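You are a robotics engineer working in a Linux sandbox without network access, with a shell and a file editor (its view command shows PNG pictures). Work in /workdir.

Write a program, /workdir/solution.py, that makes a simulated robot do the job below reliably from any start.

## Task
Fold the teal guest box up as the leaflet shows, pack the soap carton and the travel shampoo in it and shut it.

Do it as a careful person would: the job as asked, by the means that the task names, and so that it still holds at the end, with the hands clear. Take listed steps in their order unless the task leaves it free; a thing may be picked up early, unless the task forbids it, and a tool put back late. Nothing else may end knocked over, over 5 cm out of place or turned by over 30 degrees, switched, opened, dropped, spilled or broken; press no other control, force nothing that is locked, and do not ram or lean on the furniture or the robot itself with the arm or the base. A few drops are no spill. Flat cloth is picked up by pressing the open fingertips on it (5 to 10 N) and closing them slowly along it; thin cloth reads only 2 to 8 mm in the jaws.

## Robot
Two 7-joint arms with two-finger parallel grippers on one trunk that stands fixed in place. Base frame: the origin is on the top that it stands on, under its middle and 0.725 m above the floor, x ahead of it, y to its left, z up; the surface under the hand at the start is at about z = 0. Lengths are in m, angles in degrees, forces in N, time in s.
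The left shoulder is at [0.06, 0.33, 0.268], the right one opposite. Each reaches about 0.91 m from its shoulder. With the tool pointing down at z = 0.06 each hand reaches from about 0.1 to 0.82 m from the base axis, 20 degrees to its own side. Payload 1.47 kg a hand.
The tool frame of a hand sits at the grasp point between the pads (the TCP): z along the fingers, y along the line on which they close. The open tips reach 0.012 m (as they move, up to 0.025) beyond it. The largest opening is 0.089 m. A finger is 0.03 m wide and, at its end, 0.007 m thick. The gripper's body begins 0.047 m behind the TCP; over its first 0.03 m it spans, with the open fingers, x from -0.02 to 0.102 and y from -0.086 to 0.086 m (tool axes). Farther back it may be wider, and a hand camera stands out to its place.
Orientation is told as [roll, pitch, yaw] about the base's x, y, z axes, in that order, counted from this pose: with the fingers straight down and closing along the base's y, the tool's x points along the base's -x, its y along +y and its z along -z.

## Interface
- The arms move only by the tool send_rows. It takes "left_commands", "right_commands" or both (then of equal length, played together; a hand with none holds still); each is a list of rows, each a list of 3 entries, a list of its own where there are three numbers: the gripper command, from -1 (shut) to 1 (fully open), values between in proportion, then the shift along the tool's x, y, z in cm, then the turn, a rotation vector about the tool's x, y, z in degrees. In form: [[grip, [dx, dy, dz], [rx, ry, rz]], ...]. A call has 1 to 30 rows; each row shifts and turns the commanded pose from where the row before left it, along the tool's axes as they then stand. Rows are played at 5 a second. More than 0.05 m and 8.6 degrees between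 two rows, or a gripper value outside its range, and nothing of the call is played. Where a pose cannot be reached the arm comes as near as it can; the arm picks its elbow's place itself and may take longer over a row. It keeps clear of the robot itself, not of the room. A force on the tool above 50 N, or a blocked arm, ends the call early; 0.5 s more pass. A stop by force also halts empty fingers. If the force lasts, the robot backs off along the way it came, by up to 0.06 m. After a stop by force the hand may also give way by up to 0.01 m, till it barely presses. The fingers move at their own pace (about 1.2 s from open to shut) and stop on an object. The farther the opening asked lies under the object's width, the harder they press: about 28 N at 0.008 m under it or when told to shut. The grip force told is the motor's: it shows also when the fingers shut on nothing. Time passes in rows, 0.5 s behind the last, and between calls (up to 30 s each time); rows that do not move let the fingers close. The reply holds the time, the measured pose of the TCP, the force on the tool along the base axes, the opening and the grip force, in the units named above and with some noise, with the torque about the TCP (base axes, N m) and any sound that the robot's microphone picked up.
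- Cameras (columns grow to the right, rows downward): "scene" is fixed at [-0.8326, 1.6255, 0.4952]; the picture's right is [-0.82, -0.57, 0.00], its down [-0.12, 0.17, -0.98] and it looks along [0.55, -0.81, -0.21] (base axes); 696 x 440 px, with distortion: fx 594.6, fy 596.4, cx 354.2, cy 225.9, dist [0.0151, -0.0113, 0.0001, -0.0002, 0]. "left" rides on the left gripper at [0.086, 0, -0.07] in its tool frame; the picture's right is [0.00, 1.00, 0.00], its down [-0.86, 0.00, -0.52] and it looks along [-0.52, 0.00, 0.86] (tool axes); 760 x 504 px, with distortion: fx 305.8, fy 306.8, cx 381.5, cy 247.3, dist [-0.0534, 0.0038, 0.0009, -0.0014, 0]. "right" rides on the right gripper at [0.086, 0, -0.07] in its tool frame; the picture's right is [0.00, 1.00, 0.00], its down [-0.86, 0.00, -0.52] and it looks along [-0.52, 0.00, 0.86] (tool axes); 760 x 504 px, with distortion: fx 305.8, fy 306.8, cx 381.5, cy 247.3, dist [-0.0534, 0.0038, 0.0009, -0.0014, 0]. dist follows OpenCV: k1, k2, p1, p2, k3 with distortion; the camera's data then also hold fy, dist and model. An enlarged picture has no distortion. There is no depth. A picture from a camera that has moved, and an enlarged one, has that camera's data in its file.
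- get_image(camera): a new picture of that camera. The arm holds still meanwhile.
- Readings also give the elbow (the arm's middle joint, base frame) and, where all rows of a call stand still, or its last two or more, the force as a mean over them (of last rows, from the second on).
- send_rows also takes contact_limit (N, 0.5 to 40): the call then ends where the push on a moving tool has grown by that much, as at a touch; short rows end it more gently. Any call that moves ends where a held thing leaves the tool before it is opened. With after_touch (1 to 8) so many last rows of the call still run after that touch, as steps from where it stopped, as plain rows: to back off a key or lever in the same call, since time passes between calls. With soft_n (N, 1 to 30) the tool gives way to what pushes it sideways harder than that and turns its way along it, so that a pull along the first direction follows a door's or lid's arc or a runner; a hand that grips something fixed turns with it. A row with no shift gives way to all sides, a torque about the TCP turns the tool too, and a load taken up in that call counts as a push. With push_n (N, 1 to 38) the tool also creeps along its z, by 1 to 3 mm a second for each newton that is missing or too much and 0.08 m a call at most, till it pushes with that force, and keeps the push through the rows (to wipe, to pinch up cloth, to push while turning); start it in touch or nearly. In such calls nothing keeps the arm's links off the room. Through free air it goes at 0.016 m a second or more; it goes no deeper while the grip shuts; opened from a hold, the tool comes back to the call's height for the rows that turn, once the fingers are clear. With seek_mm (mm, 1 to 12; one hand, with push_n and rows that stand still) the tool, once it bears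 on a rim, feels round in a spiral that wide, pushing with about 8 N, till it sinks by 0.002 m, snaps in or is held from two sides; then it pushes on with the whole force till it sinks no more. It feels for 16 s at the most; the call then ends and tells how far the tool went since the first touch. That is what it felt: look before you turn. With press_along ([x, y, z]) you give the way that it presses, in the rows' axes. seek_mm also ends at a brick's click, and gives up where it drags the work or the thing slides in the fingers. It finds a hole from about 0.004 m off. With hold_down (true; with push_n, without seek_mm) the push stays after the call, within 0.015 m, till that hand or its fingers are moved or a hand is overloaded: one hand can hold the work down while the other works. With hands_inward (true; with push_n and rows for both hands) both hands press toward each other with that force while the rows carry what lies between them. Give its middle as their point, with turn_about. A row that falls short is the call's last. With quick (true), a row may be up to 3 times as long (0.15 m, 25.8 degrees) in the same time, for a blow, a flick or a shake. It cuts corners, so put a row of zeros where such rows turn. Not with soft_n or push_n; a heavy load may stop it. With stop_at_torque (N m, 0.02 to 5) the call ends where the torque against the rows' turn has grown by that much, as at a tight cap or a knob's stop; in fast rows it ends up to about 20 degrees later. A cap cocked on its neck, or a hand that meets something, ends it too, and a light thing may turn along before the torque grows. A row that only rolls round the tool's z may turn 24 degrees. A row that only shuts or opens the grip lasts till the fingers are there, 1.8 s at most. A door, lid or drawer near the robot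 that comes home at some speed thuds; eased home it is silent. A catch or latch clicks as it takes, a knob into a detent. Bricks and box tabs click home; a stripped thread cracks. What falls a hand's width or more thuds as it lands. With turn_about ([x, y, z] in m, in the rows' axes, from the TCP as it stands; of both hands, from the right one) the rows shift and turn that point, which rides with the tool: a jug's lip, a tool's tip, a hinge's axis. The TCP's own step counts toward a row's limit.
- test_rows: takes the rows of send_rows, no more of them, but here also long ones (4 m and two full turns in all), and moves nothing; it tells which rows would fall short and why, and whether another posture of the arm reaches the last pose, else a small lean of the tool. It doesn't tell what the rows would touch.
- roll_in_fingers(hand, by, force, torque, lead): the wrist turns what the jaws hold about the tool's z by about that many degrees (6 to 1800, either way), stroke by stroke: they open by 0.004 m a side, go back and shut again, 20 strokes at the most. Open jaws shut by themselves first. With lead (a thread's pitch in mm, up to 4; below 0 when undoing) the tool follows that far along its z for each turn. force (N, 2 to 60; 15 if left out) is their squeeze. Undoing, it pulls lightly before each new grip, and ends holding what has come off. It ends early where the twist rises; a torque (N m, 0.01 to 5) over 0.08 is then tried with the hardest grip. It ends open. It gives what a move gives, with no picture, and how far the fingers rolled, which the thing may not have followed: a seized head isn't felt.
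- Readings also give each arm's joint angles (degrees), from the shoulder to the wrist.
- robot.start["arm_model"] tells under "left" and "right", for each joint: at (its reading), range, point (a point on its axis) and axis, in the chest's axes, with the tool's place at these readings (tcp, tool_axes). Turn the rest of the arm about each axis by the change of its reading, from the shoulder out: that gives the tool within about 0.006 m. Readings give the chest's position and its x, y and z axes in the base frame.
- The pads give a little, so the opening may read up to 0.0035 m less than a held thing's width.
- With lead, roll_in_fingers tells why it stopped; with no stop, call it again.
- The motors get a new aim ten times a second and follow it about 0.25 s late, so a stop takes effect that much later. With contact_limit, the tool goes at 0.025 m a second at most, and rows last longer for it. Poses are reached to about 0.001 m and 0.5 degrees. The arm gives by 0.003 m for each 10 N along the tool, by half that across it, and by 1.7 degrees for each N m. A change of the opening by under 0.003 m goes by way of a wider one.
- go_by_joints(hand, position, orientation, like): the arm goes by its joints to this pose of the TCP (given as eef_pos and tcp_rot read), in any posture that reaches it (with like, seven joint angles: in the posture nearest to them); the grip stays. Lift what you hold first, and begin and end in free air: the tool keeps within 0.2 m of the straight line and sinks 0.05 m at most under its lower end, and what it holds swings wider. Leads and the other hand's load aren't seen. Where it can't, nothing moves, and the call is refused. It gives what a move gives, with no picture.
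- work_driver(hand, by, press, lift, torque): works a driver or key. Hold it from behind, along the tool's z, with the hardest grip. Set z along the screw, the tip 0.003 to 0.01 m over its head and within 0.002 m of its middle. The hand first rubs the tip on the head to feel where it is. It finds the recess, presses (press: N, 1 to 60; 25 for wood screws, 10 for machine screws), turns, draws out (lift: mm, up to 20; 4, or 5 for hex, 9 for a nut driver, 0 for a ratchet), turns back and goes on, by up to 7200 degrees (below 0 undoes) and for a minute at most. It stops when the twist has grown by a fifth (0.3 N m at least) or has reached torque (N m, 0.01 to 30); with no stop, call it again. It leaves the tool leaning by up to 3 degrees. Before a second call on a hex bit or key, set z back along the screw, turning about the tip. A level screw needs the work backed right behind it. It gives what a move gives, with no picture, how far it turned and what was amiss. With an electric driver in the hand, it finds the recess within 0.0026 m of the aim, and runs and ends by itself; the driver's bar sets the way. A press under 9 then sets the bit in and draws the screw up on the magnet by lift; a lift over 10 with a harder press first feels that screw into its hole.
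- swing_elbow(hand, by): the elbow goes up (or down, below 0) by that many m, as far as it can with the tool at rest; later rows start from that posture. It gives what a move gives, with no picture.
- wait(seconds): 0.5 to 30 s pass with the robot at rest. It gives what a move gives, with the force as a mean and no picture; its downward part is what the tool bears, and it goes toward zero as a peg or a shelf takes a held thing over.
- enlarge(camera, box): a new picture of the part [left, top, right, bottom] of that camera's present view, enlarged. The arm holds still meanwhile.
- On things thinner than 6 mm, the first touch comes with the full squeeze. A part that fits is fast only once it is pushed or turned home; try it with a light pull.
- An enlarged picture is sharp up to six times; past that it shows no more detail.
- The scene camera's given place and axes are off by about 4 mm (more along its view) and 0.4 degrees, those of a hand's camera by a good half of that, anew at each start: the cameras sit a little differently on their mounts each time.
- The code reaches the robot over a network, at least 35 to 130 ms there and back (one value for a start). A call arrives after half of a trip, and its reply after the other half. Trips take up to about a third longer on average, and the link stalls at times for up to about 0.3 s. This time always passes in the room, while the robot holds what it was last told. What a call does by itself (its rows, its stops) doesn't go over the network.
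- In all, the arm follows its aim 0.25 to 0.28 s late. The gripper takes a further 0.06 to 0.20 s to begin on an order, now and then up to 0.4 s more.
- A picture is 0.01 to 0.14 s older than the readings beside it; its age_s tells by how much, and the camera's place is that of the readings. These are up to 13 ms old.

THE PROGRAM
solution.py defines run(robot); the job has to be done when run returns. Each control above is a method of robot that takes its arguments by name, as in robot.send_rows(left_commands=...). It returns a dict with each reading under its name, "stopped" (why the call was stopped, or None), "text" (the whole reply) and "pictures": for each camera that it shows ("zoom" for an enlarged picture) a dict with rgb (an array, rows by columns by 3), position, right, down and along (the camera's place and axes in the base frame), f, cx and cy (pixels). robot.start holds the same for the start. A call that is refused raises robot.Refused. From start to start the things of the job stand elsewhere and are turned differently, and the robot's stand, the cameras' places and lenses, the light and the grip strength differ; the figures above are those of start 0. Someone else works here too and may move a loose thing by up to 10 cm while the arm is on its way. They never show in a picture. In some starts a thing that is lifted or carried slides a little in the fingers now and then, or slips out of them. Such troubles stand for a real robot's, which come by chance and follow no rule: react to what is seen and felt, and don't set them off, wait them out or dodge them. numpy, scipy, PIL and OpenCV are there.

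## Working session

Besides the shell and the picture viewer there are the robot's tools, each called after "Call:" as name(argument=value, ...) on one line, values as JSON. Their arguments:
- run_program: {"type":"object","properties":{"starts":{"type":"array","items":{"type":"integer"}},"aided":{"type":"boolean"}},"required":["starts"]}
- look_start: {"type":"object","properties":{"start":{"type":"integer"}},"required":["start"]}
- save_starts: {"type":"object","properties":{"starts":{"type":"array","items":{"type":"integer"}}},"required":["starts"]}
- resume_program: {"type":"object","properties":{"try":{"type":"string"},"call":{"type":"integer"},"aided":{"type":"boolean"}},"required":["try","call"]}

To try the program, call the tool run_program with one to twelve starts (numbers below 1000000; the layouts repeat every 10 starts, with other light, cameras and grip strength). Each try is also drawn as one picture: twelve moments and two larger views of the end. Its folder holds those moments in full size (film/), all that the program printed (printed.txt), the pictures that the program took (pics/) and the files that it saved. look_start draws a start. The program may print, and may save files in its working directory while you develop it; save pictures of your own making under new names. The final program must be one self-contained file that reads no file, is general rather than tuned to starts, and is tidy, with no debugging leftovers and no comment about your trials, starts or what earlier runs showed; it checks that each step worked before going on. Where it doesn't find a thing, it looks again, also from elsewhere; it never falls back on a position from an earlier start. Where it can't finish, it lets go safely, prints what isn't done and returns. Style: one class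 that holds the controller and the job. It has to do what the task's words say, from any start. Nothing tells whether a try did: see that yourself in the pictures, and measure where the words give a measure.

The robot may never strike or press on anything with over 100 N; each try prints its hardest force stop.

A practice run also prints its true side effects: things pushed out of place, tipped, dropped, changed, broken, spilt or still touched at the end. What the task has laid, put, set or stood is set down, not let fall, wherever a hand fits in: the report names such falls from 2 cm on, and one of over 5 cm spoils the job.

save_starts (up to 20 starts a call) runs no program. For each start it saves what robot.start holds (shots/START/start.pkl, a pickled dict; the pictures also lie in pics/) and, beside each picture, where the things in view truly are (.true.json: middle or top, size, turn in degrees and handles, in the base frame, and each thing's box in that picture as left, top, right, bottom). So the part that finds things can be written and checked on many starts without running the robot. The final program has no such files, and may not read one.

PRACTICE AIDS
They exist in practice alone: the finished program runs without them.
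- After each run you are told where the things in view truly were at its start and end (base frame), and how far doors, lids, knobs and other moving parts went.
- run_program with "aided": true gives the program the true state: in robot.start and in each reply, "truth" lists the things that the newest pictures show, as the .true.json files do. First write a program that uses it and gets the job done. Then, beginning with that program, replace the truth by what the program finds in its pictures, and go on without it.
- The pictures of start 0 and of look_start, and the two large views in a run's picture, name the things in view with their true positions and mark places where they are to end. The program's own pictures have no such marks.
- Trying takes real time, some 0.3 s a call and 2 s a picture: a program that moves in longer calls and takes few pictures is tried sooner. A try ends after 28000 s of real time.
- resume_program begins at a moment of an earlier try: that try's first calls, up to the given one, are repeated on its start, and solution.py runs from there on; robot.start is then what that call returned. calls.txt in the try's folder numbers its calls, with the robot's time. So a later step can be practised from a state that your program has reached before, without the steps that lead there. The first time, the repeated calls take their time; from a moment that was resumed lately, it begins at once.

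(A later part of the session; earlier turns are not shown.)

```bash
cd /workdir; cat dev/src/70_lid.py; for s in 700 701 702 703 704 705 706 707 708 709 710 714; do echo "== $s"; awk '/FORCED DROP/{f=1} f' runs/050_start$s/log.txt | grep -E "FORCED|MISHAP|<pick|DONE pack|survey err|release" | cut -c1-170 | grep -v "set_gap\|^   <[0-9]*> release" | head -24; done
```

```text
    # ------------------------------------------------------------------ the lid

    def lid_lean(self):
        """How far the lid leans forward from upright."""
        return self.folds["back"] + self.folds["lid"] - 90

    def leaning(self, lean, tuck=0.0):
        return {"lid": 90 - self.folds["back"] + lean, "tuck": tuck}

    def tuck_grasp(self, side, lean=HELD, tuck=0.0):
        outward = 10 if self.roomy(HANDS[side < 0]) else 5
        axes = tool(side * X, -Y * cosd(outward) - side * X * sind(outward))
        return self.on_panel("tuck", [side * 57, 259, CARD / 2], axes, self.leaning(lean, tuck))

    def take_lid(self, side):
        """A finger behind the tuck flap's edge stands the lid up; then the hand pinches the flap."""
        hand, grasp, poses = HANDS[side < 0], self.tuck_grasp(side), []
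        for lean in np.linspace(min(self.lid_lean(), -10) - 7, 0, 8):
            gap = np.interp(lean, [-25, 0], [OPEN, 0.03])
            along = side * np.interp(lean, [-40, 0], [45 * self.roomy(hand), 45])
            edge = self.on_panel("tuck", [along, 284, 0], folds=self.leaning(lean)).tip
            poses.append(Pose(edge - self.axes[:, 1] * gap / 2 - Z * 0.023, tool(side * self.axes[:, 0]), gap))
        poses.append(grasp._replace(gap=0.02))
        self.make_room(hand, poses[0].tip, grasp.tip)
        self.travel(hand, poses[0], poses[0].tip[2] + 0.05, then=poses)
        self.move(hand, *poses[1:], speed=0.06)
        self.grip_card(hand)
        self.folds.update(self.leaning(HELD))

    def sweep_wing(self, name, angle):
        """Creases a wing of the held lid right round against it; past square the hand turns with it."""
        side, poses = name[1], []
        hand, hinge = HANDS[side < 0], self.on_panel("lid", [side * 82.5, 192, CARD / 2])
        outward, up, forward = (hinge.axes * [side, 1, 1]).T
        for reached in np.linspace(min(self.folds[name], 70) - 15, angle, 18):
            along = outward * cosd(reached) + forward * sind(reached)
            normal = outward * sind(reached) - forward * cosd(reached)
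            away = np.interp(reached, [90, 140], [0, 10])
            axes = tool(outward if reached < 90 else normal, -up * cosd(away) - forward * sind(away))
            poses.append(Pose(hinge.tip + (30 * along + stand_off(normal @ axes[:, :2]) * normal) / 1000, axes, 0.0))
        outside = Pose(hinge.tip + outward * 0.06 + forward * 0.03, poses[0].axes, 0.0)
        self.travel(hand, poses[0], 0.18, then=poses)
        self.move(hand, *poses[1:], speed=0.06, spin=30)
        self.peek('swept', hand)  #dbg
        back = [pose for pose in poses[-2::-1] if np.dot(pose.axes[:, 0], outward) < 0.999]
        self.move(hand, *back, outside, speed=0.06, spin=30)
        self.rise(hand, 0.18)
        self.folds[name] = springs_back_to(name, angle)
        self.confirm(hand)

    def crease_wing(self, side):
        for _ in range(2):
            if not self.stays_up(("wing", side)):
                self.crease_once(("wing", side), self.sweep_wing)

    def crease_lid_flaps(self):
        side = self.roomy_side
        first, second = HANDS[side < 0], HANDS[side > 0]
        self.bring_to(BOX_WORK, 0.02)
        self.overview(first)
        self.take_lid(side)
        self.crease_wing(-side)
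        top, rest, _ = CREASES["tuck"]
        creasing = [self.tuck_grasp(-side, -5 - 43 * share, top * share) for share in np.linspace(0, 1, 12)]
        self.pinch(second, self.tuck_grasp(-side), creasing, gap=0.035)
        self.let_go(first)
        self.crease_wing(side)
        self.move(second, creasing[0], speed=0.06, spin=20)
        self.folds.update(self.leaning(-5))
        front = Pose(self.on_panel("front", [side * 58, -103, CARD / 2]).tip, tool(-side * self.axes[:, 0]), 0.0)
        centre, yaw = np.array([CLOSING[0], side * CLOSING[1], 0.0]), 90 + side * CLOSING[2]
        turning = self.carried_poses(front, centre, yaw)[0]
        self.pinch(first, front, turning, gap=0.03)
        self.move(second, *creasing[1:], creasing[-1], creasing[-1], speed=0.06, spin=20)
        self.peek('tuck', second); self.peek('tuck', first)  #dbg
        self.move(second, self.tuck_grasp(-side, -30, 75), self.tuck_grasp(-side, -12, rest), speed=0.06, spin=20)
        self.let_go(second, 0.05)
        self.folds.update(self.leaning(-11, rest))
        self.travel(second, Pose(np.array([0.3, -side * 0.22, 0.24]), tool(X), 0.08), 0.24)
        self.move(first, *turning, lifted(turning[-1], -0.001), speed=0.06, spin=25)
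        self.set_frame(centre, yaw)
        self.let_go(first, 0.03)
        self.confirm(second)

    def ready_to_shut(self):
        off = wrap(heading(self.axes[:, 0]) - 90 - self.roomy_side * CLOSING[2])
        return abs(off) < 12 and np.linalg.norm(self.centre[:2] - [CLOSING[0], self.roomy_side * CLOSING[1]]) < 0.03

    def prepare_lid(self):
        self.repeat(self.crease_lid_flaps, self.ready_to_shut, "the lid's flaps could not be creased")

    def lid_presser(self, lean):
        """One fingertip on the lid's back; once the lid is low, the other stands behind the box and backs it."""
        along, back = np.interp(lean, [0, AJAR, 92], [95, 72, 80]), np.interp(lean, [-20, AJAR, 92], [15, 99.3 - AJAR, 8.5])
        axes = turn(self.axes[:, 0], -back) @ tool(self.axes[:, 0] * np.sign(self.axes[0, 0]))
        touch = self.on_panel("lid", [0, 116.3 + along, 0], folds=self.leaning(lean)).tip
        return Pose(touch + axes[:, 1] * np.sign(axes[:, 1] @ self.axes[:, 1]) * 0.04, axes, 0.08)

    def from_the_front(self, point):
        """Open fingers that lean away from the box's front, their near corners either side of `point`."""
        axes = turn(self.axes[:, 0], 28) @ tool(-self.axes[:, 1])
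        return Pose(point + axes[:, 0] * FINGER / 2, axes, 0.06)

    def shut_lid(self):
        """One hand lowers the lid; the other keeps the box from sliding and then bends the tuck flap in."""
        pusher, presser = HANDS[self.roomy_side < 0], HANDS[self.roomy_side > 0]
        stop = self.from_the_front(self.on_panel("front", [0, -100, -2.5]).tip)
        aside = self.from_the_front(self.at(0, -105, 42))
        high = self.from_the_front(self.at(0, -105, 135))
        self.travel(pusher, high, 0.12, then=[aside, stop, aside])
        self.check_box(pusher)
        stop = self.from_the_front(self.on_panel("front", [0, -100, -2.5]).tip)
        self.move(pusher, aside, stop, speed=0.08)
        lowering = [self.lid_presser(lean) for lean in np.linspace(self.lid_lean() - 14, AJAR, 14)]
        self.travel(presser, lowering[0], 0.23, then=lowering + [self.lid_presser(92)])
        self.move(presser, *lowering[1:], speed=0.06, spin=20)
        self.peek('ajar', presser)  #dbg
        self.move(pusher, aside, high, speed=0.08)
        self.folds.update(self.leaning(AJAR, self.folds["tuck"]))
        if not self.look(self.view(pusher)) or self.lid_lean() < AJAR - 8:
            self.move(presser, *lowering[-2::-1], speed=0.06, spin=20)
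            raise Failed("the lid's wings do not enter the box")
        bending = [self.from_the_front(self.on_panel("tuck", [0, 274, 0], folds=self.leaning(AJAR, tuck)).tip)
                   for tuck in np.linspace(self.folds["tuck"] - 20, 108, 14)]
        self.move(pusher, *bending, speed=0.04)
        self.peek('bent', presser); self.peek('bent', pusher)  #dbg
        self.move(presser, *[self.lid_presser(lean) for lean in (62, 65, 68)], speed=0.03, spin=15)
        self.peek('entered', presser)  #dbg
        self.move(pusher, self.shifted(pusher, -self.axes[:, 1] * 0.05 + Z * 0.015), high, speed=0.06)
        self.peek('released', pusher)  #dbg
        self.move(presser, *[self.lid_presser(lean) for lean in (76, 82, 87, 93, 93)], speed=0.025, spin=15)
        self.peek('pressed', pusher)  #dbg
        self.move(presser, self.shifted(presser, self.axes[:, 1] * 0.004 + Z * 0.02), speed=0.03)
        self.rise(presser, 0.16)
        self.folds.update(self.leaning(92, 84))
        self.confirm(pusher)

    def close_box(self):
        self.repeat(self.shut_lid, lambda: self.lid_lean() > 82, "the lid does not stay shut", tries=2)

== 700
   <FORCED DROP soap left 0.0 0
   <325> MISHAP the soap has slipped from the fingers
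   (337) survey err -0.6 0.3 -0.1  soap:[-2  0] shampoo:[0 1] 
   <pick soap left 1 0
[338 621s] travel<pick<pack_one l p=[0.296 0.05  0.091] b=[24.  -1.8 90.8] e=[ 0.6 -0.4 -0.2]/0 F=[-1.4, 0.3, -0.1] w=62.2 j=[ 37  -9  13 147   3  42  45] 
   <339> check_item<pick: box=[0.294, 0.027, 0.001] yaw=89.0 tilt=0 BW=88 FW=85 LIW=91 LOW=90 LWT=89 L=-41 RBE=90 RFE=90 RIW=90 ROW=90 RWT=89
[350 636s] rise<release<put_in_box l p=[0.294 0.055 0.102] b=[ 28.7   1.3 101.8] e=[ 0.8 -0.3  1.8]/0 F=[-0.5, -0.1, -0.2] w=57.5 j=[ 35 -12  15 148   4  44  46] 
   <pick shampoo right 1 0
[355 639s] travel<pick<pack_one r p=[ 0.291 -0.14   0.216] b=[-165.7    0.1  216.1] e=[ 0.6 -0.1  0.1]/0 F=[-0.2, 0.4, -0.2] w=67.7 j=[ -3 -43  35 146  24  74 107] 
[356 644s] by_joints<travel<pick r p=[ 0.29  -0.343  0.1  ] b=[-369.1   -3.2  100.2] e=[ 0.1 -0.2  0.2]/0 F=[0.1, 0.0, 1.4] w=67.7 j=[ -41  -54   42  169   38   62 -123] 
[357 645s] travel<pick<pack_one r p=[ 0.29  -0.344  0.091] b=[-369.6   -2.9   90.6] e=[-0.2 -0.7 -0.4]/0 F=[0.2, 0.5, 0.5] w=67.7 j=[ -41  -52   43  170   39   60 -123] 
   <358> check_item<pick: box=[0.294, 0.027, 0.001] yaw=89.0 tilt=0 BW=88 FW=85 LIW=91 LOW=90 LWT=89 L=-41 RBE=90 RFE=90 RIW=90 ROW=90 RWT=89
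   <FORCED DROP shampoo right 0.02 2
   <369> MISHAP the shampoo has slipped from the fingers
   (381) survey err -0.7 0.2 -0.2  soap:[-2 -1] shampoo:[-1 -1] 
   <381> DONE pack the soap and the shampoo
== 701
   <FORCED DROP soap left 0.0 0
   <326> MISHAP the soap has slipped from the fingers
   (338) survey err -0.1 0.5 -0.5  soap:[-1  1] shampoo:[0 0] 
   <pick soap left 1 0
[339 605s] travel<pick<pack_one l p=[0.295 0.058 0.091] b=[28.8  2.4 91. ] e=[-0.7 -0.8 -0. ]/0 F=[-0.1, -0.6, -0.8] w=61.7 j=[ 35 -10  15 149   4  41  45] 
   <340> check_item<pick: box=[0.297, 0.029, 0.001] yaw=89.0 tilt=0 BW=88 FW=85 LIW=90 LOW=90 LWT=90 L=-39 RBE=90 RFE=90 RIW=91 ROW=90 RWT=89
[351 622s] rise<release<put_in_box l p=[0.295 0.059 0.099] b=[30.2  2.2 99.3] e=[-0.6  1.2 -0.7]/0 F=[0.2, 0.1, -0.3] w=57.7 j=[ 33 -12  16 148   5  43  44] 
   <pick shampoo left 1 0
[355 628s] travel<pick<pack_one l p=[0.101 0.668 0.09 ] b=[633.3 213.1  90.1] e=[-1.  -1.4 -0.9]/0 F=[0.2, -0.2, -0.6] w=67.2 j=[-42 -18 -42 152 -18  42  44] 
   <356> check_item<pick: box=[0.297, 0.029, 0.001] yaw=89.0 tilt=0 BW=88 FW=85 LBE=90 LFE=90 LIW=90 LOW=90 LWT=89 L=-39 RWT=88
   <FORCED DROP shampoo left 0.04 -18
   <367> MISHAP the shampoo has slipped from the fingers
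   (380) survey err -0.4 0.8 0.2  soap:[3 0] shampoo:[-1 -1] 
   <pick shampoo right 1 0
[382 674s] travel<pick<pack_one r p=[ 0.291 -0.     0.091] b=[-29.8   1.8  90.9] e=[ 0.3  0.6 -0.1]/0 F=[-0.5, -0.2, -0.9] w=51.8 j=[ 13  -3  42 140   4  42  35] 
   <383> check_item<pick: box=[0.293, 0.03, 0.001] yaw=91.0 tilt=0 BW=88 FW=85 LBE=90 LFE=90 LIW=90 LOW=90 LWT=89 L=-40 RIW=91 ROW=90 RWT=88
   <385> MISHAP a finger came down on the shampoo
   (398) survey err -0.3 0.3 0.2  soap:[3 0] shampoo:[-1 -2] 
   <398> DONE pack the soap and the shampoo
== 702
   <FORCED DROP soap right 0.0 0
   <347> MISHAP the soap has slipped from the fingers
   (363) survey err 0.4 -0.5 0.6  soap:[0 1] shampoo:[-2 -1] 
   <pick soap right 1 0
[366 630s] travel<pick<pack_one r p=[ 0.293 -0.003  0.091] b=[-28.6   3.6  91.4] e=[-1.5  0.1  0.4]/0 F=[0.7, 1.4, -0.5] w=61.9 j=[  8  -4  46 141   4  42  53] 
   <367> check_item<pick: box=[0.296, 0.025, 0.001] yaw=90.0 tilt=0 BW=88 FW=85 LBE=90 LFE=90 LIW=92 LOW=90 LWT=89 L=-38 RIW=91 ROW=90 RWT=89
   <374> MISHAP the soap has slipped from the fingers
   (388) survey err 0.6 -0.7 -0.2  soap:[0 0] shampoo:[-2 -1] 
   <pick soap right 1 0
[390 662s] travel<pick<pack_one r p=[ 0.29  -0.002  0.091] b=[-27.5   4.7  90.6] e=[ 0.7 -0.  -0.4]/0 F=[0.2, 0.1, 0.0] w=61.9 j=[  9  -4  46 141   4  42  51] 
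   <391> check_item<pick: box=[0.294, 0.025, 0.001] yaw=91.0 tilt=0 BW=88 FW=85 LBE=90 LFE=90 LIW=92 LOW=90 LWT=89 L=-38 RIW=91 ROW=90 RWT=89
[403 678s] rise<release<put_in_box r p=[ 0.29  -0.005  0.101] b=[-29.2   4.9 101.1] e=[-1.5 -0.2  1.1]/0 F=[0.0, 0.0, -0.2] w=58.0 j=[  9  -6  46 141   6  44  49] 
   <pick shampoo left 1 30
[413 684s] travel<pick<pack_one l p=[0.22  0.453 0.08 ] b=[429.3  68.8  79.8] e=[-0.7  1.2  0. ]/0 F=[-0.1, -0.7, -0.1] w=67.9 j=[  8 -18 -31 156 -22  70 -11] 
   <414> check_item<pick: box=[0.294, 0.025, 0.001] yaw=91.0 tilt=0 BW=88 FW=85 LBE=90 LFE=90 LIW=92 LOW=90 LWT=89 L=-38 RIW=91 ROW=90 RWT=88
[422 700s] rise<release<put_aside l p=[0.291 0.324 0.099] b=[299.7  -0.3  98.5] e=[ 1.2 -0.8 -1.5]/0 F=[0.3, 1.5, 0.1] w=47.8 j=[ 35 -29  -8 164 -33  64 -41] 
   <pick shampoo left 1 0
[427 704s] travel<pick<pack_one l p=[0.289 0.346 0.091] b=[321.7   1.4  91.2] e=[-0.9  0.4  0.2]/0 F=[-0.1, -0.1, -0.3] w=68.7 j=[ 25 -48 -35 171 -31  56 -71] 
   <428> check_item<pick: box=[0.294, 0.025, 0.001] yaw=91.0 tilt=0 BW=88 FW=85 LBE=90 LFE=90 LIW=92 LOW=90 LWT=89 L=-38 RIW=91 ROW=90 RWT=88
   <FORCED DROP shampoo left 0.04 -4
   <439> MISHAP the shampoo has slipped from the fingers
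   (452) survey err 0.6 -0.8 -0.2  soap:[-1  0] shampoo:[-1  1] 
   <pick shampoo left 1 0
[453 745s] travel<pick<pack_one l p=[0.292 0.065 0.091] b=[39.8  2.7 91.1] e=[ 0.5 -0.9  0.1]/0 F=[0.8, -0.2, 0.3] w=51.6 j=[ 30 -13  19 151   6  42  44] 
== 703
   <FORCED DROP soap right 0.0 0
   <366> MISHAP the soap has slipped from the fingers
   (380) survey err 1.6 0.1 0.5  soap:[-1  1] shampoo:[4 2] 
   <pick soap right 1 0
[381 660s] travel<pick<pack_one r p=[ 0.282 -0.047  0.091] b=[-26.9   1.5  91.2] e=[-0.2  0.3  0.2]/0 F=[-0.2, 0.6, -0.1] w=62.0 j=[ 32 -11  20 149   6  42  44] 
   <382> check_item<pick: box=[0.285, -0.022, 0.001] yaw=87.0 tilt=0 BW=88 FW=86 LBE=90 LFE=90 LIW=90 LOW=90 LWT=90 L=-42 RIW=91 ROW=90 RWT=89
[393 676s] rise<release<put_in_box r p=[ 0.283 -0.048  0.1  ] b=[-29.    1.8  99.6] e=[ 0.9  0.  -0.4]/0 F=[0.0, 0.2, -0.3] w=58.4 j=[ 30 -13  22 149   7  43  49] 
   <pick shampoo right 1 0
[397 678s] travel<pick<pack_one r p=[ 0.283 -0.048  0.099] b=[-29.2   1.7  99.1] e=[ 0.9 -0.  -0.9]/0 F=[0.1, 0.8, 0.6] w=68.6 j=[ 30 -12  22 149   7  43  49] 
[398 681s] by_joints<travel<pick r p=[ 0.169 -0.508  0.1  ] b=[-493.    95.    99.8] e=[-0.7 -0.1 -0.2]/0 F=[-0.8, 0.4, 0.6] w=68.6 j=[-87 -58  34 173  32  63  74] 
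[399 682s] travel<pick<pack_one r p=[ 0.169 -0.507  0.092] b=[-492.4   95.    91.5] e=[-0.7  0.5  0.5]/0 F=[-0.8, -1.0, -0.5] w=68.6 j=[-86 -56  35 174  33  61  75] 
   <400> check_item<pick: box=[0.285, -0.02, 0.001] yaw=87.0 tilt=0 BW=88 FW=86 LWT=90 L=-42 RBE=90 RFE=90 RIW=91 ROW=90 RWT=89
   <FORCED DROP shampoo right 0.0 0
   <412> MISHAP the shampoo has slipped from the fingers
   (424) survey err 1.0 0.1 0.5  soap:[-1  1] shampoo:[-1  0] 
   <pick shampoo left 1 0
[426 726s] travel<pick<pack_one l p=[0.287 0.015 0.091] b=[34.2 -0.1 90.6] e=[-0.8 -0.2 -0.4]/0 F=[0.5, -0.6, 0.0] w=51.5 j=[  9  -7  46 143   8  42  51] 
   <427> check_item<pick: box=[0.285, -0.02, 0.001] yaw=87.0 tilt=0 BW=88 FW=86 LIW=90 LOW=90 LWT=90 L=-42 RBE=90 RFE=90 RIW=91 ROW=90 RWT=89
   <429> MISHAP a finger came down on the shampoo
   (443) survey err 1.1 -0.2 0.5  soap:[-1  1] shampoo:[-1  1] 
   <443> DONE pack the soap and the shampoo
== 704
   <FORCED DROP soap left 0.0 0
   <330> MISHAP the soap has slipped from the fingers
   (344) survey err 0.1 -0.3 -0.2  soap:[-2  0] shampoo:[-2 -1] 
   <pick soap left 1 0
[345 589s] travel<pick<pack_one l p=[0.296 0.052 0.091] b=[27.2  1.1 91.5] e=[0.9 0.7 0.5]/0 F=[0.0, 0.4, 0.1] w=61.4 j=[ 30 -10  20 148   5  42  44] 
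   <346> check_item<pick: box=[0.296, 0.025, 0.001] yaw=88.0 tilt=0 BW=88 FW=84 LIW=91 LOW=90 LWT=88 L=-40 RBE=90 RFE=90 RIW=92 ROW=90 RWT=88
[358 605s] rise<release<put_in_box l p=[0.295 0.054 0.101] b=[ 28.4   3.  100.7] e=[ 0.  -0.6  0.7]/0 F=[0.0, 0.1, 0.2] w=57.6 j=[ 28 -12  21 148   6  43  43] 
   <pick shampoo right 1 0
[362 607s] travel<pick<pack_one r p=[ 0.29  -0.139  0.219] b=[-164.8   -0.1  219.1] e=[0.2 0.6 0.1]/0 F=[-0.6, 0.0, 0.0] w=67.6 j=[ -3 -43  35 145  24  74 107] 
[363 611s] by_joints<travel<pick r p=[ 0.28  -0.345  0.1  ] b=[-370.3    2.9   99.9] e=[ 0.  -0.4 -0.1]/0 F=[0.6, -0.4, 0.7] w=67.6 j=[-34 -54  35 172  32  61 -78] 
[364 612s] travel<pick<pack_one r p=[ 0.279 -0.344  0.091] b=[-370.1    3.6   90.8] e=[-0.7 -0.1 -0.2]/0 F=[-0.7, 0.4, -0.7] w=67.6 j=[-34 -52  36 172  33  59 -78] 
   <365> check_item<pick: box=[0.296, 0.025, 0.001] yaw=88.0 tilt=0 BW=88 FW=84 LIW=91 LOW=90 LWT=88 L=-40 RBE=90 RFE=90 RIW=92 ROW=90 RWT=88
   <FORCED DROP shampoo right 0.075 -26
   <376> MISHAP the shampoo has slipped from the fingers
   (391) survey err 0.0 -0.3 -0.2  soap:[-2  0] shampoo:[-1  1] 
   <pick shampoo right 1 0
[394 654s] travel<pick<pack_one r p=[ 0.29 -0.14  0.22] b=[-165.5   -0.1  220.1] e=[ 0.  -0.4  0.2]/0 F=[-0.1, 0.3, 0.5] w=68.0 j=[ -3 -44  34 145  24  74 107] 
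[395 656s] by_joints<travel<pick r p=[ 0.252 -0.136  0.1  ] b=[-162.6   38.3   99.7] e=[ 0.3  0.2 -0.3]/0 F=[-1.0, -0.5, 0.0] w=67.2 j=[  4 -40  45 162  34  54  44] 
[396 657s] travel<pick<pack_one r p=[ 0.251 -0.137  0.091] b=[-163.2   38.9   90.7] e=[-0.3 -0.3 -0.3]/0 F=[-0.7, 0.2, 0.7] w=67.2 j=[  4 -39  46 163  35  52  44] 
   <397> check_item<pick: box=[0.296, 0.025, 0.001] yaw=88.0 tilt=0 BW=88 LBE=90 LFE=90 LIW=91 LOW=90 LWT=88 L=-40 ROW=90 RWT=88
[410 676s] rise<release<put_in_box r p=[ 0.293 -0.009  0.099] b=[-33.8   1.1  98.6] e=[-0.7  0.2 -1.4]/0 F=[-0.4, 0.3, -0.6] w=48.5 j=[ 49  -5   5 141   1  43  56] 
   <411> DONE pack the soap and the shampoo
== 705
   <FORCED DROP soap right 0.0 0
   <391> MISHAP the soap has slipped from the fingers
   (405) survey err -0.6 0.5 -0.2  soap:[-2  0] shampoo:[ 1 -1] 
   <pick soap right 1 0
[407 690s] travel<pick<pack_one r p=[ 0.289 -0.06   0.092] b=[-31.4   5.3  91.9] e=[-0.8  0.7  0.9]/0 F=[0.0, -0.6, 0.2] w=61.8 j=[ 30 -12  20 150   6  42  47] 
   <408> check_item<pick: box=[0.296, -0.028, 0.001] yaw=89.0 tilt=0 BW=88 FW=85 LBE=90 LFE=90 LIW=91 LOW=90 LWT=88 L=-38 RBE=90 RIW=93 ROW=90 RWT=88
[419 706s] rise<release<put_in_box r p=[ 0.286 -0.056  0.101] b=[-27.4   9.  100.9] e=[-1.1  1.6  0.9]/0 F=[0.3, 0.7, 0.4] w=57.6 j=[ 30 -13  21 149   7  43  46] 
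   <pick shampoo left -1 0
[424 708s] travel<pick<pack_one l p=[0.291 0.141 0.223] b=[169.2   8.  222.8] e=[ 0.6  0.5 -0.1]/0 F=[0.1, 0.0, -0.3] w=67.9 j=[ -3 -43  34 145  24  75 106] 
[425 712s] by_joints<travel<pick l p=[0.28  0.345 0.101] b=[373.   23.  100.6] e=[0.1 0.6 0.6]/0 F=[0.2, 0.0, 0.0] w=67.9 j=[-34 -54  35 171  32  61 -79] 
[426 713s] travel<pick<pack_one l p=[0.28  0.343 0.091] b=[371.6  23.1  90.5] e=[-0.  -0.8 -0.5]/0 F=[0.2, -0.3, 0.5] w=67.9 j=[-34 -52  36 172  33  58 -79] 
   <427> check_item<pick: box=[0.296, -0.028, 0.001] yaw=89.0 tilt=0 BW=88 FW=85 LBE=90 LFE=90 LIW=91 LOW=90 LWT=88 L=-38 RIW=93 RWT=88
   <FORCED DROP shampoo left 0.0 0
   <440> MISHAP the shampoo has slipped from the fingers
   (456) survey err -0.9 0.8 -0.2  soap:[-6  0] shampoo:[-1  0] 
   <pick shampoo left -1 0
[458 762s] travel<pick<pack_one l p=[0.29  0.004 0.093] b=[33.1  6.2 93. ] e=[-1.3 -0.3  2. ]/0 F=[0.1, -0.7, -0.1] w=52.2 j=[ 10  -5  44 141   5  43  47] 
   <459> check_item<pick: box=[0.296, -0.028, 0.001] yaw=89.0 tilt=0 BW=88 FW=85 LIW=91 LOW=90 LWT=88 L=-38 RBE=90 RFE=90 RIW=93 ROW=90 RWT=88
   <461> MISHAP a finger came down on the shampoo
   (475) survey err 0.0 0.5 -0.3  soap:[-6 -1] shampoo:[-1 -1] 
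   <475> DONE pack the soap and the shampoo
== 706
   <FORCED DROP soap left 0.025 -12
   <301> MISHAP the soap has slipped from the fingers
   (315) survey err 0.9 0.1 0.1  soap:[0 1] shampoo:[1 0] 
   <pick shampoo right -1 -15
[322 563s] travel<pick<pack_one r p=[ 0.29  -0.14   0.217] b=[-111.7  -12.5  216.5] e=[-0.2 -0.3  0. ]/0 F=[-0.7, 0.1, -0.4] w=67.7 j=[ 13 -38  22 146  14  70 116] 
[323 567s] by_joints<travel<pick r p=[ 0.078 -0.543  0.099] b=[-527.9  171.1   99.3] e=[ 0.4  0.3 -0.7]/0 F=[0.3, 0.8, 0.2] w=67.7 j=[-77 -31  -2 163  -8  62 -21] 
[324 568s] travel<pick<pack_one r p=[ 0.078 -0.543  0.084] b=[-528.2  171.6   83.6] e=[-0.2  0.1 -0.5]/0 F=[0.2, -0.8, 0.9] w=67.7 j=[-77 -28  -2 164  -9  58 -21] 
   <325> check_item<pick: box=[0.285, -0.029, 0.001] yaw=86.0 tilt=0 BW=89 FW=85 LIW=91 LWT=88 L=-41 RFE=90 RIW=92 ROW=90 RWT=88
[335 586s] rise<release<put_aside r p=[ 0.29  -0.346  0.1  ] b=[-316.6  -27.   100.4] e=[ 0.8 -0.8  0.4]/0 F=[0.5, -0.9, -0.1] w=48.4 j=[-40 -41  24 167  34  63  49] 
   <pick shampoo right 1 0
[339 592s] travel<pick<pack_one r p=[ 0.288 -0.344  0.09 ] b=[-316.   -24.1   90.1] e=[-1.  -0.  -0.9]/0 F=[0.0, 0.3, 0.0] w=68.6 j=[ -4 -42   0 173   0  50 -93] 
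   <340> check_item<pick: box=[0.285, -0.029, 0.001] yaw=86.0 tilt=0 LFE=90 LIW=91 LOW=90 LWT=88 L=-41 RFE=90 RIW=92 ROW=90 RWT=88
   <FORCED DROP shampoo right 0.0 0
   <350> MISHAP the shampoo has slipped from the fingers
   (362) survey err 0.8 0.1 0.1  soap:[0 1] shampoo:[-1  0] 
   <pick shampoo right 1 0
[363 629s] travel<pick<pack_one r p=[ 0.28  -0.061  0.091] b=[-32.6   3.1  90.8] e=[ 0.8  0.8 -0.2]/0 F=[0.8, -0.4, -0.4] w=51.5 j=[ 56 -13  -5 151  -2  42  55] 
   <364> check_item<pick: box=[0.285, -0.029, 0.001] yaw=86.0 tilt=0 BW=89 FW=85 LBE=90 LFE=90 LIW=91 LOW=90 LWT=88 L=-41 RIW=92 ROW=90 RWT=88
[375 646s] rise<release<put_in_box r p=[ 0.284 -0.064  0.1  ] b=[-35.2  -0.7 100.2] e=[ 1.1 -1.3  0.2]/0 F=[-0.2, -0.3, -0.4] w=48.5 j=[ 52 -14  -2 151  -1  43  54] 
   <377> DONE pack the soap and the shampoo
== 707
   <FORCED DROP soap right 0.0 0
   <283> MISHAP the soap has slipped from the fingers
   (296) survey err -0.6 -0.1 -0.5  soap:[-1 -2] shampoo:[ 1 -2] 
   <pick soap right 1 0
[297 532s] travel<pick<pack_one r p=[ 0.287 -0.036  0.091] b=[-30.    4.   91.4] e=[-0.2  0.1  0.4]/0 F=[0.3, 0.1, -0.7] w=61.6 j=[ 22  -9  30 147   7  42  45] 
   <298> check_item<pick: box=[0.292, -0.006, 0.001] yaw=89.0 tilt=0 BW=88 FW=86 LBE=90 LFE=90 LIW=91 LOW=90 LWT=90 L=-40 RIW=90 ROW=90 RWT=89
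[309 547s] rise<release<put_in_box r p=[ 0.289 -0.035  0.1  ] b=[-28.4   2.5 100.2] e=[0.2 0.6 0.2]/0 F=[-0.5, -0.1, -0.3] w=58.5 j=[ 21 -10  32 146   8  44  48] 
   <pick shampoo left -1 -15
[317 551s] travel<pick<pack_one l p=[0.262 0.404 0.082] b=[409.6  40.8  82.5] e=[-0.   1.3 -1.7]/0 F=[-0.1, -0.2, -0.1] w=67.5 j=[ 24 -36 -37 164 -32  64 -12] 
   <318> check_item<pick: box=[0.293, -0.005, 0.001] yaw=89.0 tilt=0 BW=88 FW=86 LBE=90 LFE=90 LIW=91 LOW=90 LWT=90 L=-40 RIW=90 ROW=90 RWT=89
[327 567s] rise<release<put_aside l p=[0.28  0.347 0.098] b=[352.9  21.7  98. ] e=[ 0.   1.7 -2. ]/0 F=[0.3, 0.4, 0.4] w=47.6 j=[  7 -33   0 164 -12  60 -36] 
   <pick shampoo left -1 0
[332 570s] travel<pick<pack_one l p=[0.28  0.345 0.1  ] b=[351.2  21.9 100. ] e=[-0.2 -0.1 -0. ]/0 F=[0.4, 0.2, 0.3] w=67.7 j=[  7 -33   0 164 -12  60 -36] 
[333 572s] by_joints<travel<pick l p=[0.28  0.345 0.1  ] b=[351.3  21.6 100.1] e=[0.1 0.2 0.1]/0 F=[0.3, 0.1, 0.7] w=67.7 j=[-34 -54  35 171  32  61 -79] 
[334 572s] travel<pick<pack_one l p=[0.28  0.345 0.091] b=[351.7  21.8  91. ] e=[-0.2  0.5  0. ]/0 F=[0.8, 0.2, 0.2] w=67.7 j=[-34 -52  36 172  33  58 -79] 
   <335> check_item<pick: box=[0.293, -0.005, 0.001] yaw=89.0 tilt=0 BW=88 FW=86 LBE=90 LFE=90 LIW=91 LOW=90 LWT=90 L=-40 RIW=90 ROW=90 RWT=89
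   <FORCED DROP shampoo left 0.04 4
   <346> MISHAP the shampoo has slipped from the fingers
   (358) survey err -1.2 0.8 -0.5  soap:[-3 -1] shampoo:[ 1 -1] 
   <pick shampoo left -1 0
[359 615s] travel<pick<pack_one l p=[0.294 0.031 0.091] b=[37.1 -1.1 91.3] e=[ 0.  -0.2  0.3]/0 F=[-0.7, -0.4, 0.2] w=51.8 j=[ 39  -7  13 145   2  42  47] 
   <360> check_item<pick: box=[0.293, -0.005, 0.001] yaw=89.0 tilt=0 BW=88 FW=86 LIW=91 LOW=90 LWT=90 L=-40 RBE=90 RFE=90 RIW=90 ROW=90 RWT=89
[373 634s] rise<release<put_in_box l p=[0.295 0.029 0.1  ] b=[ 35.   -1.2 100.2] e=[-0.4  1.   0.2]/0 F=[0.1, -0.3, 0.6] w=48.1 j=[ 37  -8  15 144   3  43  49] 
   <374> DONE pack the soap and the shampoo
== 708
   <FORCED DROP soap left 0.015 4
   <334> MISHAP the soap has slipped from the fingers
   (349) survey err 0.5 -0.5 0.6  soap:[0 2] shampoo:[2 0] 
   <pick shampoo right 1 30
[352 620s] travel<pick<pack_one r p=[ 0.234 -0.32   0.079] b=[-295.9   66.1   79. ] e=[-0.2 -0.4 -0.7]/0 F=[0.5, 0.2, -0.9] w=67.5 j=[ 36 -23 -14 162 -20  69 -15] 
   <353> check_item<pick: box=[0.292, -0.023, 0.001] yaw=91.0 tilt=0 LBE=90 LFE=90 LIW=90 LOW=90 LWT=90 L=-40 RBE=90 RFE=90 ROW=90 RWT=88
[361 635s] rise<release<put_aside r p=[ 0.29  -0.326  0.1  ] b=[-303.7   10.9  100. ] e=[ 0.4 -1.4 -0. ]/0 F=[-0.2, 0.1, 0.2] w=48.4 j=[ 39 -30 -12 164 -35  66 -40] 
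   <pick shampoo right 1 0
[365 638s] travel<pick<pack_one r p=[ 0.29  -0.346  0.09 ] b=[-323.4   11.4   90.4] e=[-0.4 -0.7 -0.6]/0 F=[0.7, -0.2, -0.2] w=68.4 j=[ 29 -49 -39 171 -35  57 -69] 
   <366> check_item<pick: box=[0.292, -0.023, 0.001] yaw=91.0 tilt=0 LBE=90 LIW=90 LOW=90 LWT=90 L=-40 RBE=90 RFE=90 ROW=90 RWT=88
   <FORCED DROP shampoo right 0.04 -3
   <376> MISHAP the shampoo has slipped from the fingers
   (388) survey err 0.5 -1.3 0.6  soap:[0 2] shampoo:[-1  2] 
   <pick shampoo right 1 0
[389 676s] travel<pick<pack_one r p=[ 0.285 -0.056  0.091] b=[-33.1   8.2  91. ] e=[-0.8  1.2  0. ]/0 F=[-0.8, -0.5, 0.3] w=51.8 j=[ 34 -12  16 150   5  42  44] 
   <390> check_item<pick: box=[0.291, -0.023, 0.001] yaw=91.0 tilt=0 BW=89 FW=85 LBE=90 LFE=90 LIW=90 LOW=90 LWT=90 L=-40 RIW=92 ROW=90 RWT=88
[401 693s] rise<release<put_in_box r p=[ 0.291 -0.057  0.1  ] b=[-33.8   1.6 100. ] e=[-0.4  0.2  0. ]/0 F=[-0.4, 0.0, 0.5] w=48.3 j=[ 32 -13  18 149   6  43  44] 
   <402> DONE pack the soap and the shampoo
== 709
   <FORCED DROP soap left 0.0 0
   <336> MISHAP the soap has slipped from the fingers
   (348) survey err 0.5 -1.0 0.5  soap:[1 1] shampoo:[ 0 -1] 
   <pick soap left 1 0
[349 599s] travel<pick<pack_one l p=[0.297 0.055 0.092] b=[29.7 -0.1 91.6] e=[0.2 0.2 0.6]/0 F=[0.2, -0.2, -0.3] w=61.8 j=[ 26 -10  24 148   6  41  46] 
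   <350> check_item<pick: box=[0.296, 0.025, 0.001] yaw=90.0 tilt=0 BW=88 FW=85 LIW=92 LOW=90 LWT=89 L=-38 RBE=90 RFE=90 RIW=91 ROW=90 RWT=89
[361 614s] rise<release<put_in_box l p=[0.292 0.055 0.101] b=[ 28.8   3.6 101.3] e=[ 0.9 -0.2  1.3]/0 F=[0.6, 0.4, -0.1] w=57.5 j=[ 26 -13  24 148   8  43  44] 
   <pick shampoo left 1 0
[366 622s] travel<pick<pack_one l p=[0.007 0.61  0.091] b=[587.  283.4  91. ] e=[ 0.1 -0.2  0. ]/0 F=[-0.3, 0.5, 0.9] w=67.4 j=[-67 -31 -36 162 -25  47  45] 
   <367> check_item<pick: box=[0.296, 0.025, 0.001] yaw=90.0 tilt=0 BW=88 FW=85 LBE=90 LFE=90 LIW=92 LOW=90 LWT=89 L=-38 RWT=89
   <FORCED DROP shampoo left 0.04 4
   <377> MISHAP the shampoo has slipped from the fingers
   (389) survey err 0.4 -1.2 0.7  soap:[12  2] shampoo:[-289  578] {'shampoo'}
   (391) survey err 0.4 -1.2 0.7  soap:[12  2] shampoo:[-289  578] {'shampoo'}
   (395) survey err 0.4 -1.2 0.7  soap:[12  2] shampoo:[-289  578] {'shampoo'}
   (397) survey err 0.4 -1.2 0.7  soap:[12  2] shampoo:[-289  578] {'shampoo'}
   (401) survey err 0.4 -1.2 0.7  soap:[12  2] shampoo:[-289  578] {'shampoo'}
== 710
   <FORCED DROP soap left 0.025 -11
   <343> MISHAP the soap has slipped from the fingers
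   (358) survey err -1.0 0.5 0.1  soap:[-2 -1] shampoo:[-1 -1] 
   <pick shampoo right 1 0
[362 634s] travel<pick<pack_one r p=[ 0.29  -0.141  0.219] b=[-162.1   -3.2  218.9] e=[-0.3 -1.   0.3]/0 F=[0.2, -0.1, 0.1] w=67.7 j=[ -3 -44  34 145  24  74 106] 
[363 639s] by_joints<travel<pick r p=[ 0.288 -0.346  0.1  ] b=[-366.8    2.    99.7] e=[-0.3  0.  -0.3]/0 F=[-0.6, -0.4, 0.0] w=67.7 j=[ -41  -54   42  170   38   62 -122
[364 640s] travel<pick<pack_one r p=[ 0.288 -0.346  0.091] b=[-367.5    2.5   91.3] e=[-0.8 -0.7  0.3]/0 F=[1.0, -0.3, 0.2] w=67.7 j=[ -41  -52   42  170   38   60 -122] 
   <365> check_item<pick: box=[0.284, 0.022, 0.001] yaw=91.0 tilt=0 BW=89 FW=84 LWT=89 L=-40 RBE=90 RFE=90 RIW=93 ROW=90 RWT=87
   <FORCED DROP shampoo right 0.0 0
   <378> MISHAP the shampoo has slipped from the fingers
   (394) survey err -1.0 0.4 0.1  soap:[-2 -1] shampoo:[-1 -1] 
   <pick shampoo right 1 0
[398 692s] travel<pick<pack_one r p=[ 0.284 -0.012  0.089] b=[-33.5   0.   88.9] e=[ 0.4  1.7 -2.1]/0 F=[0.1, 0.3, -0.1] w=51.8 j=[ 10  -7  46 143   7  42  48] 
   <399> check_item<pick: box=[0.284, 0.022, 0.001] yaw=91.0 tilt=0 BW=89 FW=84 LBE=90 LFE=90 LIW=91 LOW=90 LWT=89 L=-40 RIW=93 ROW=90 RWT=87
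[411 710s] rise<release<put_in_box r p=[ 0.28  -0.012  0.101] b=[-32.9   4.1 101.1] e=[-1.8  1.   1.1]/0 F=[0.5, -0.6, -0.5] w=47.2 j=[ 10 -10  46 143  10  44  47] 
   <413> DONE pack the soap and the shampoo
== 714
   <FORCED DROP soap left 0.015 7
   <332> MISHAP the soap has slipped from the fingers
   (346) survey err 0.1 0.1 -0.1  soap:[-1  0] shampoo:[-1  0] 
   <pick shampoo right 1 0
[349 606s] travel<pick<pack_one r p=[ 0.291 -0.139  0.217] b=[-164.5   -3.5  216.8] e=[ 0.5  0.6 -1. ]/0 F=[0.9, -0.2, 0.6] w=67.8 j=[ -3 -43  35 145  24  74 107] 
[350 608s] by_joints<travel<pick r p=[ 0.275 -0.354  0.1  ] b=[-379.6    3.8   99.9] e=[-0.1 -0.3 -0.1]/0 F=[0.8, -0.3, 0.3] w=67.8 j=[-38 -56  37 172  34  62  76] 
[351 609s] travel<pick<pack_one r p=[ 0.275 -0.354  0.091] b=[-379.7    4.4   91.2] e=[-0.6 -0.3  0.2]/0 F=[-0.2, 0.7, -0.1] w=67.8 j=[-38 -55  38 173  35  60  76] 
   <352> check_item<pick: box=[0.293, 0.025, 0.001] yaw=88.0 tilt=0 BW=88 FW=84 LWT=87 L=-40 RBE=90 RFE=90 RIW=93 ROW=90 RWT=86
   <FORCED DROP shampoo right 0.04 12
   <363> MISHAP the shampoo has slipped from the fingers
   (378) survey err -0.0 0.3 -0.2  soap:[-1  0] shampoo:[-2  0] 
   <378> DONE pack the soap and the shampoo
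```

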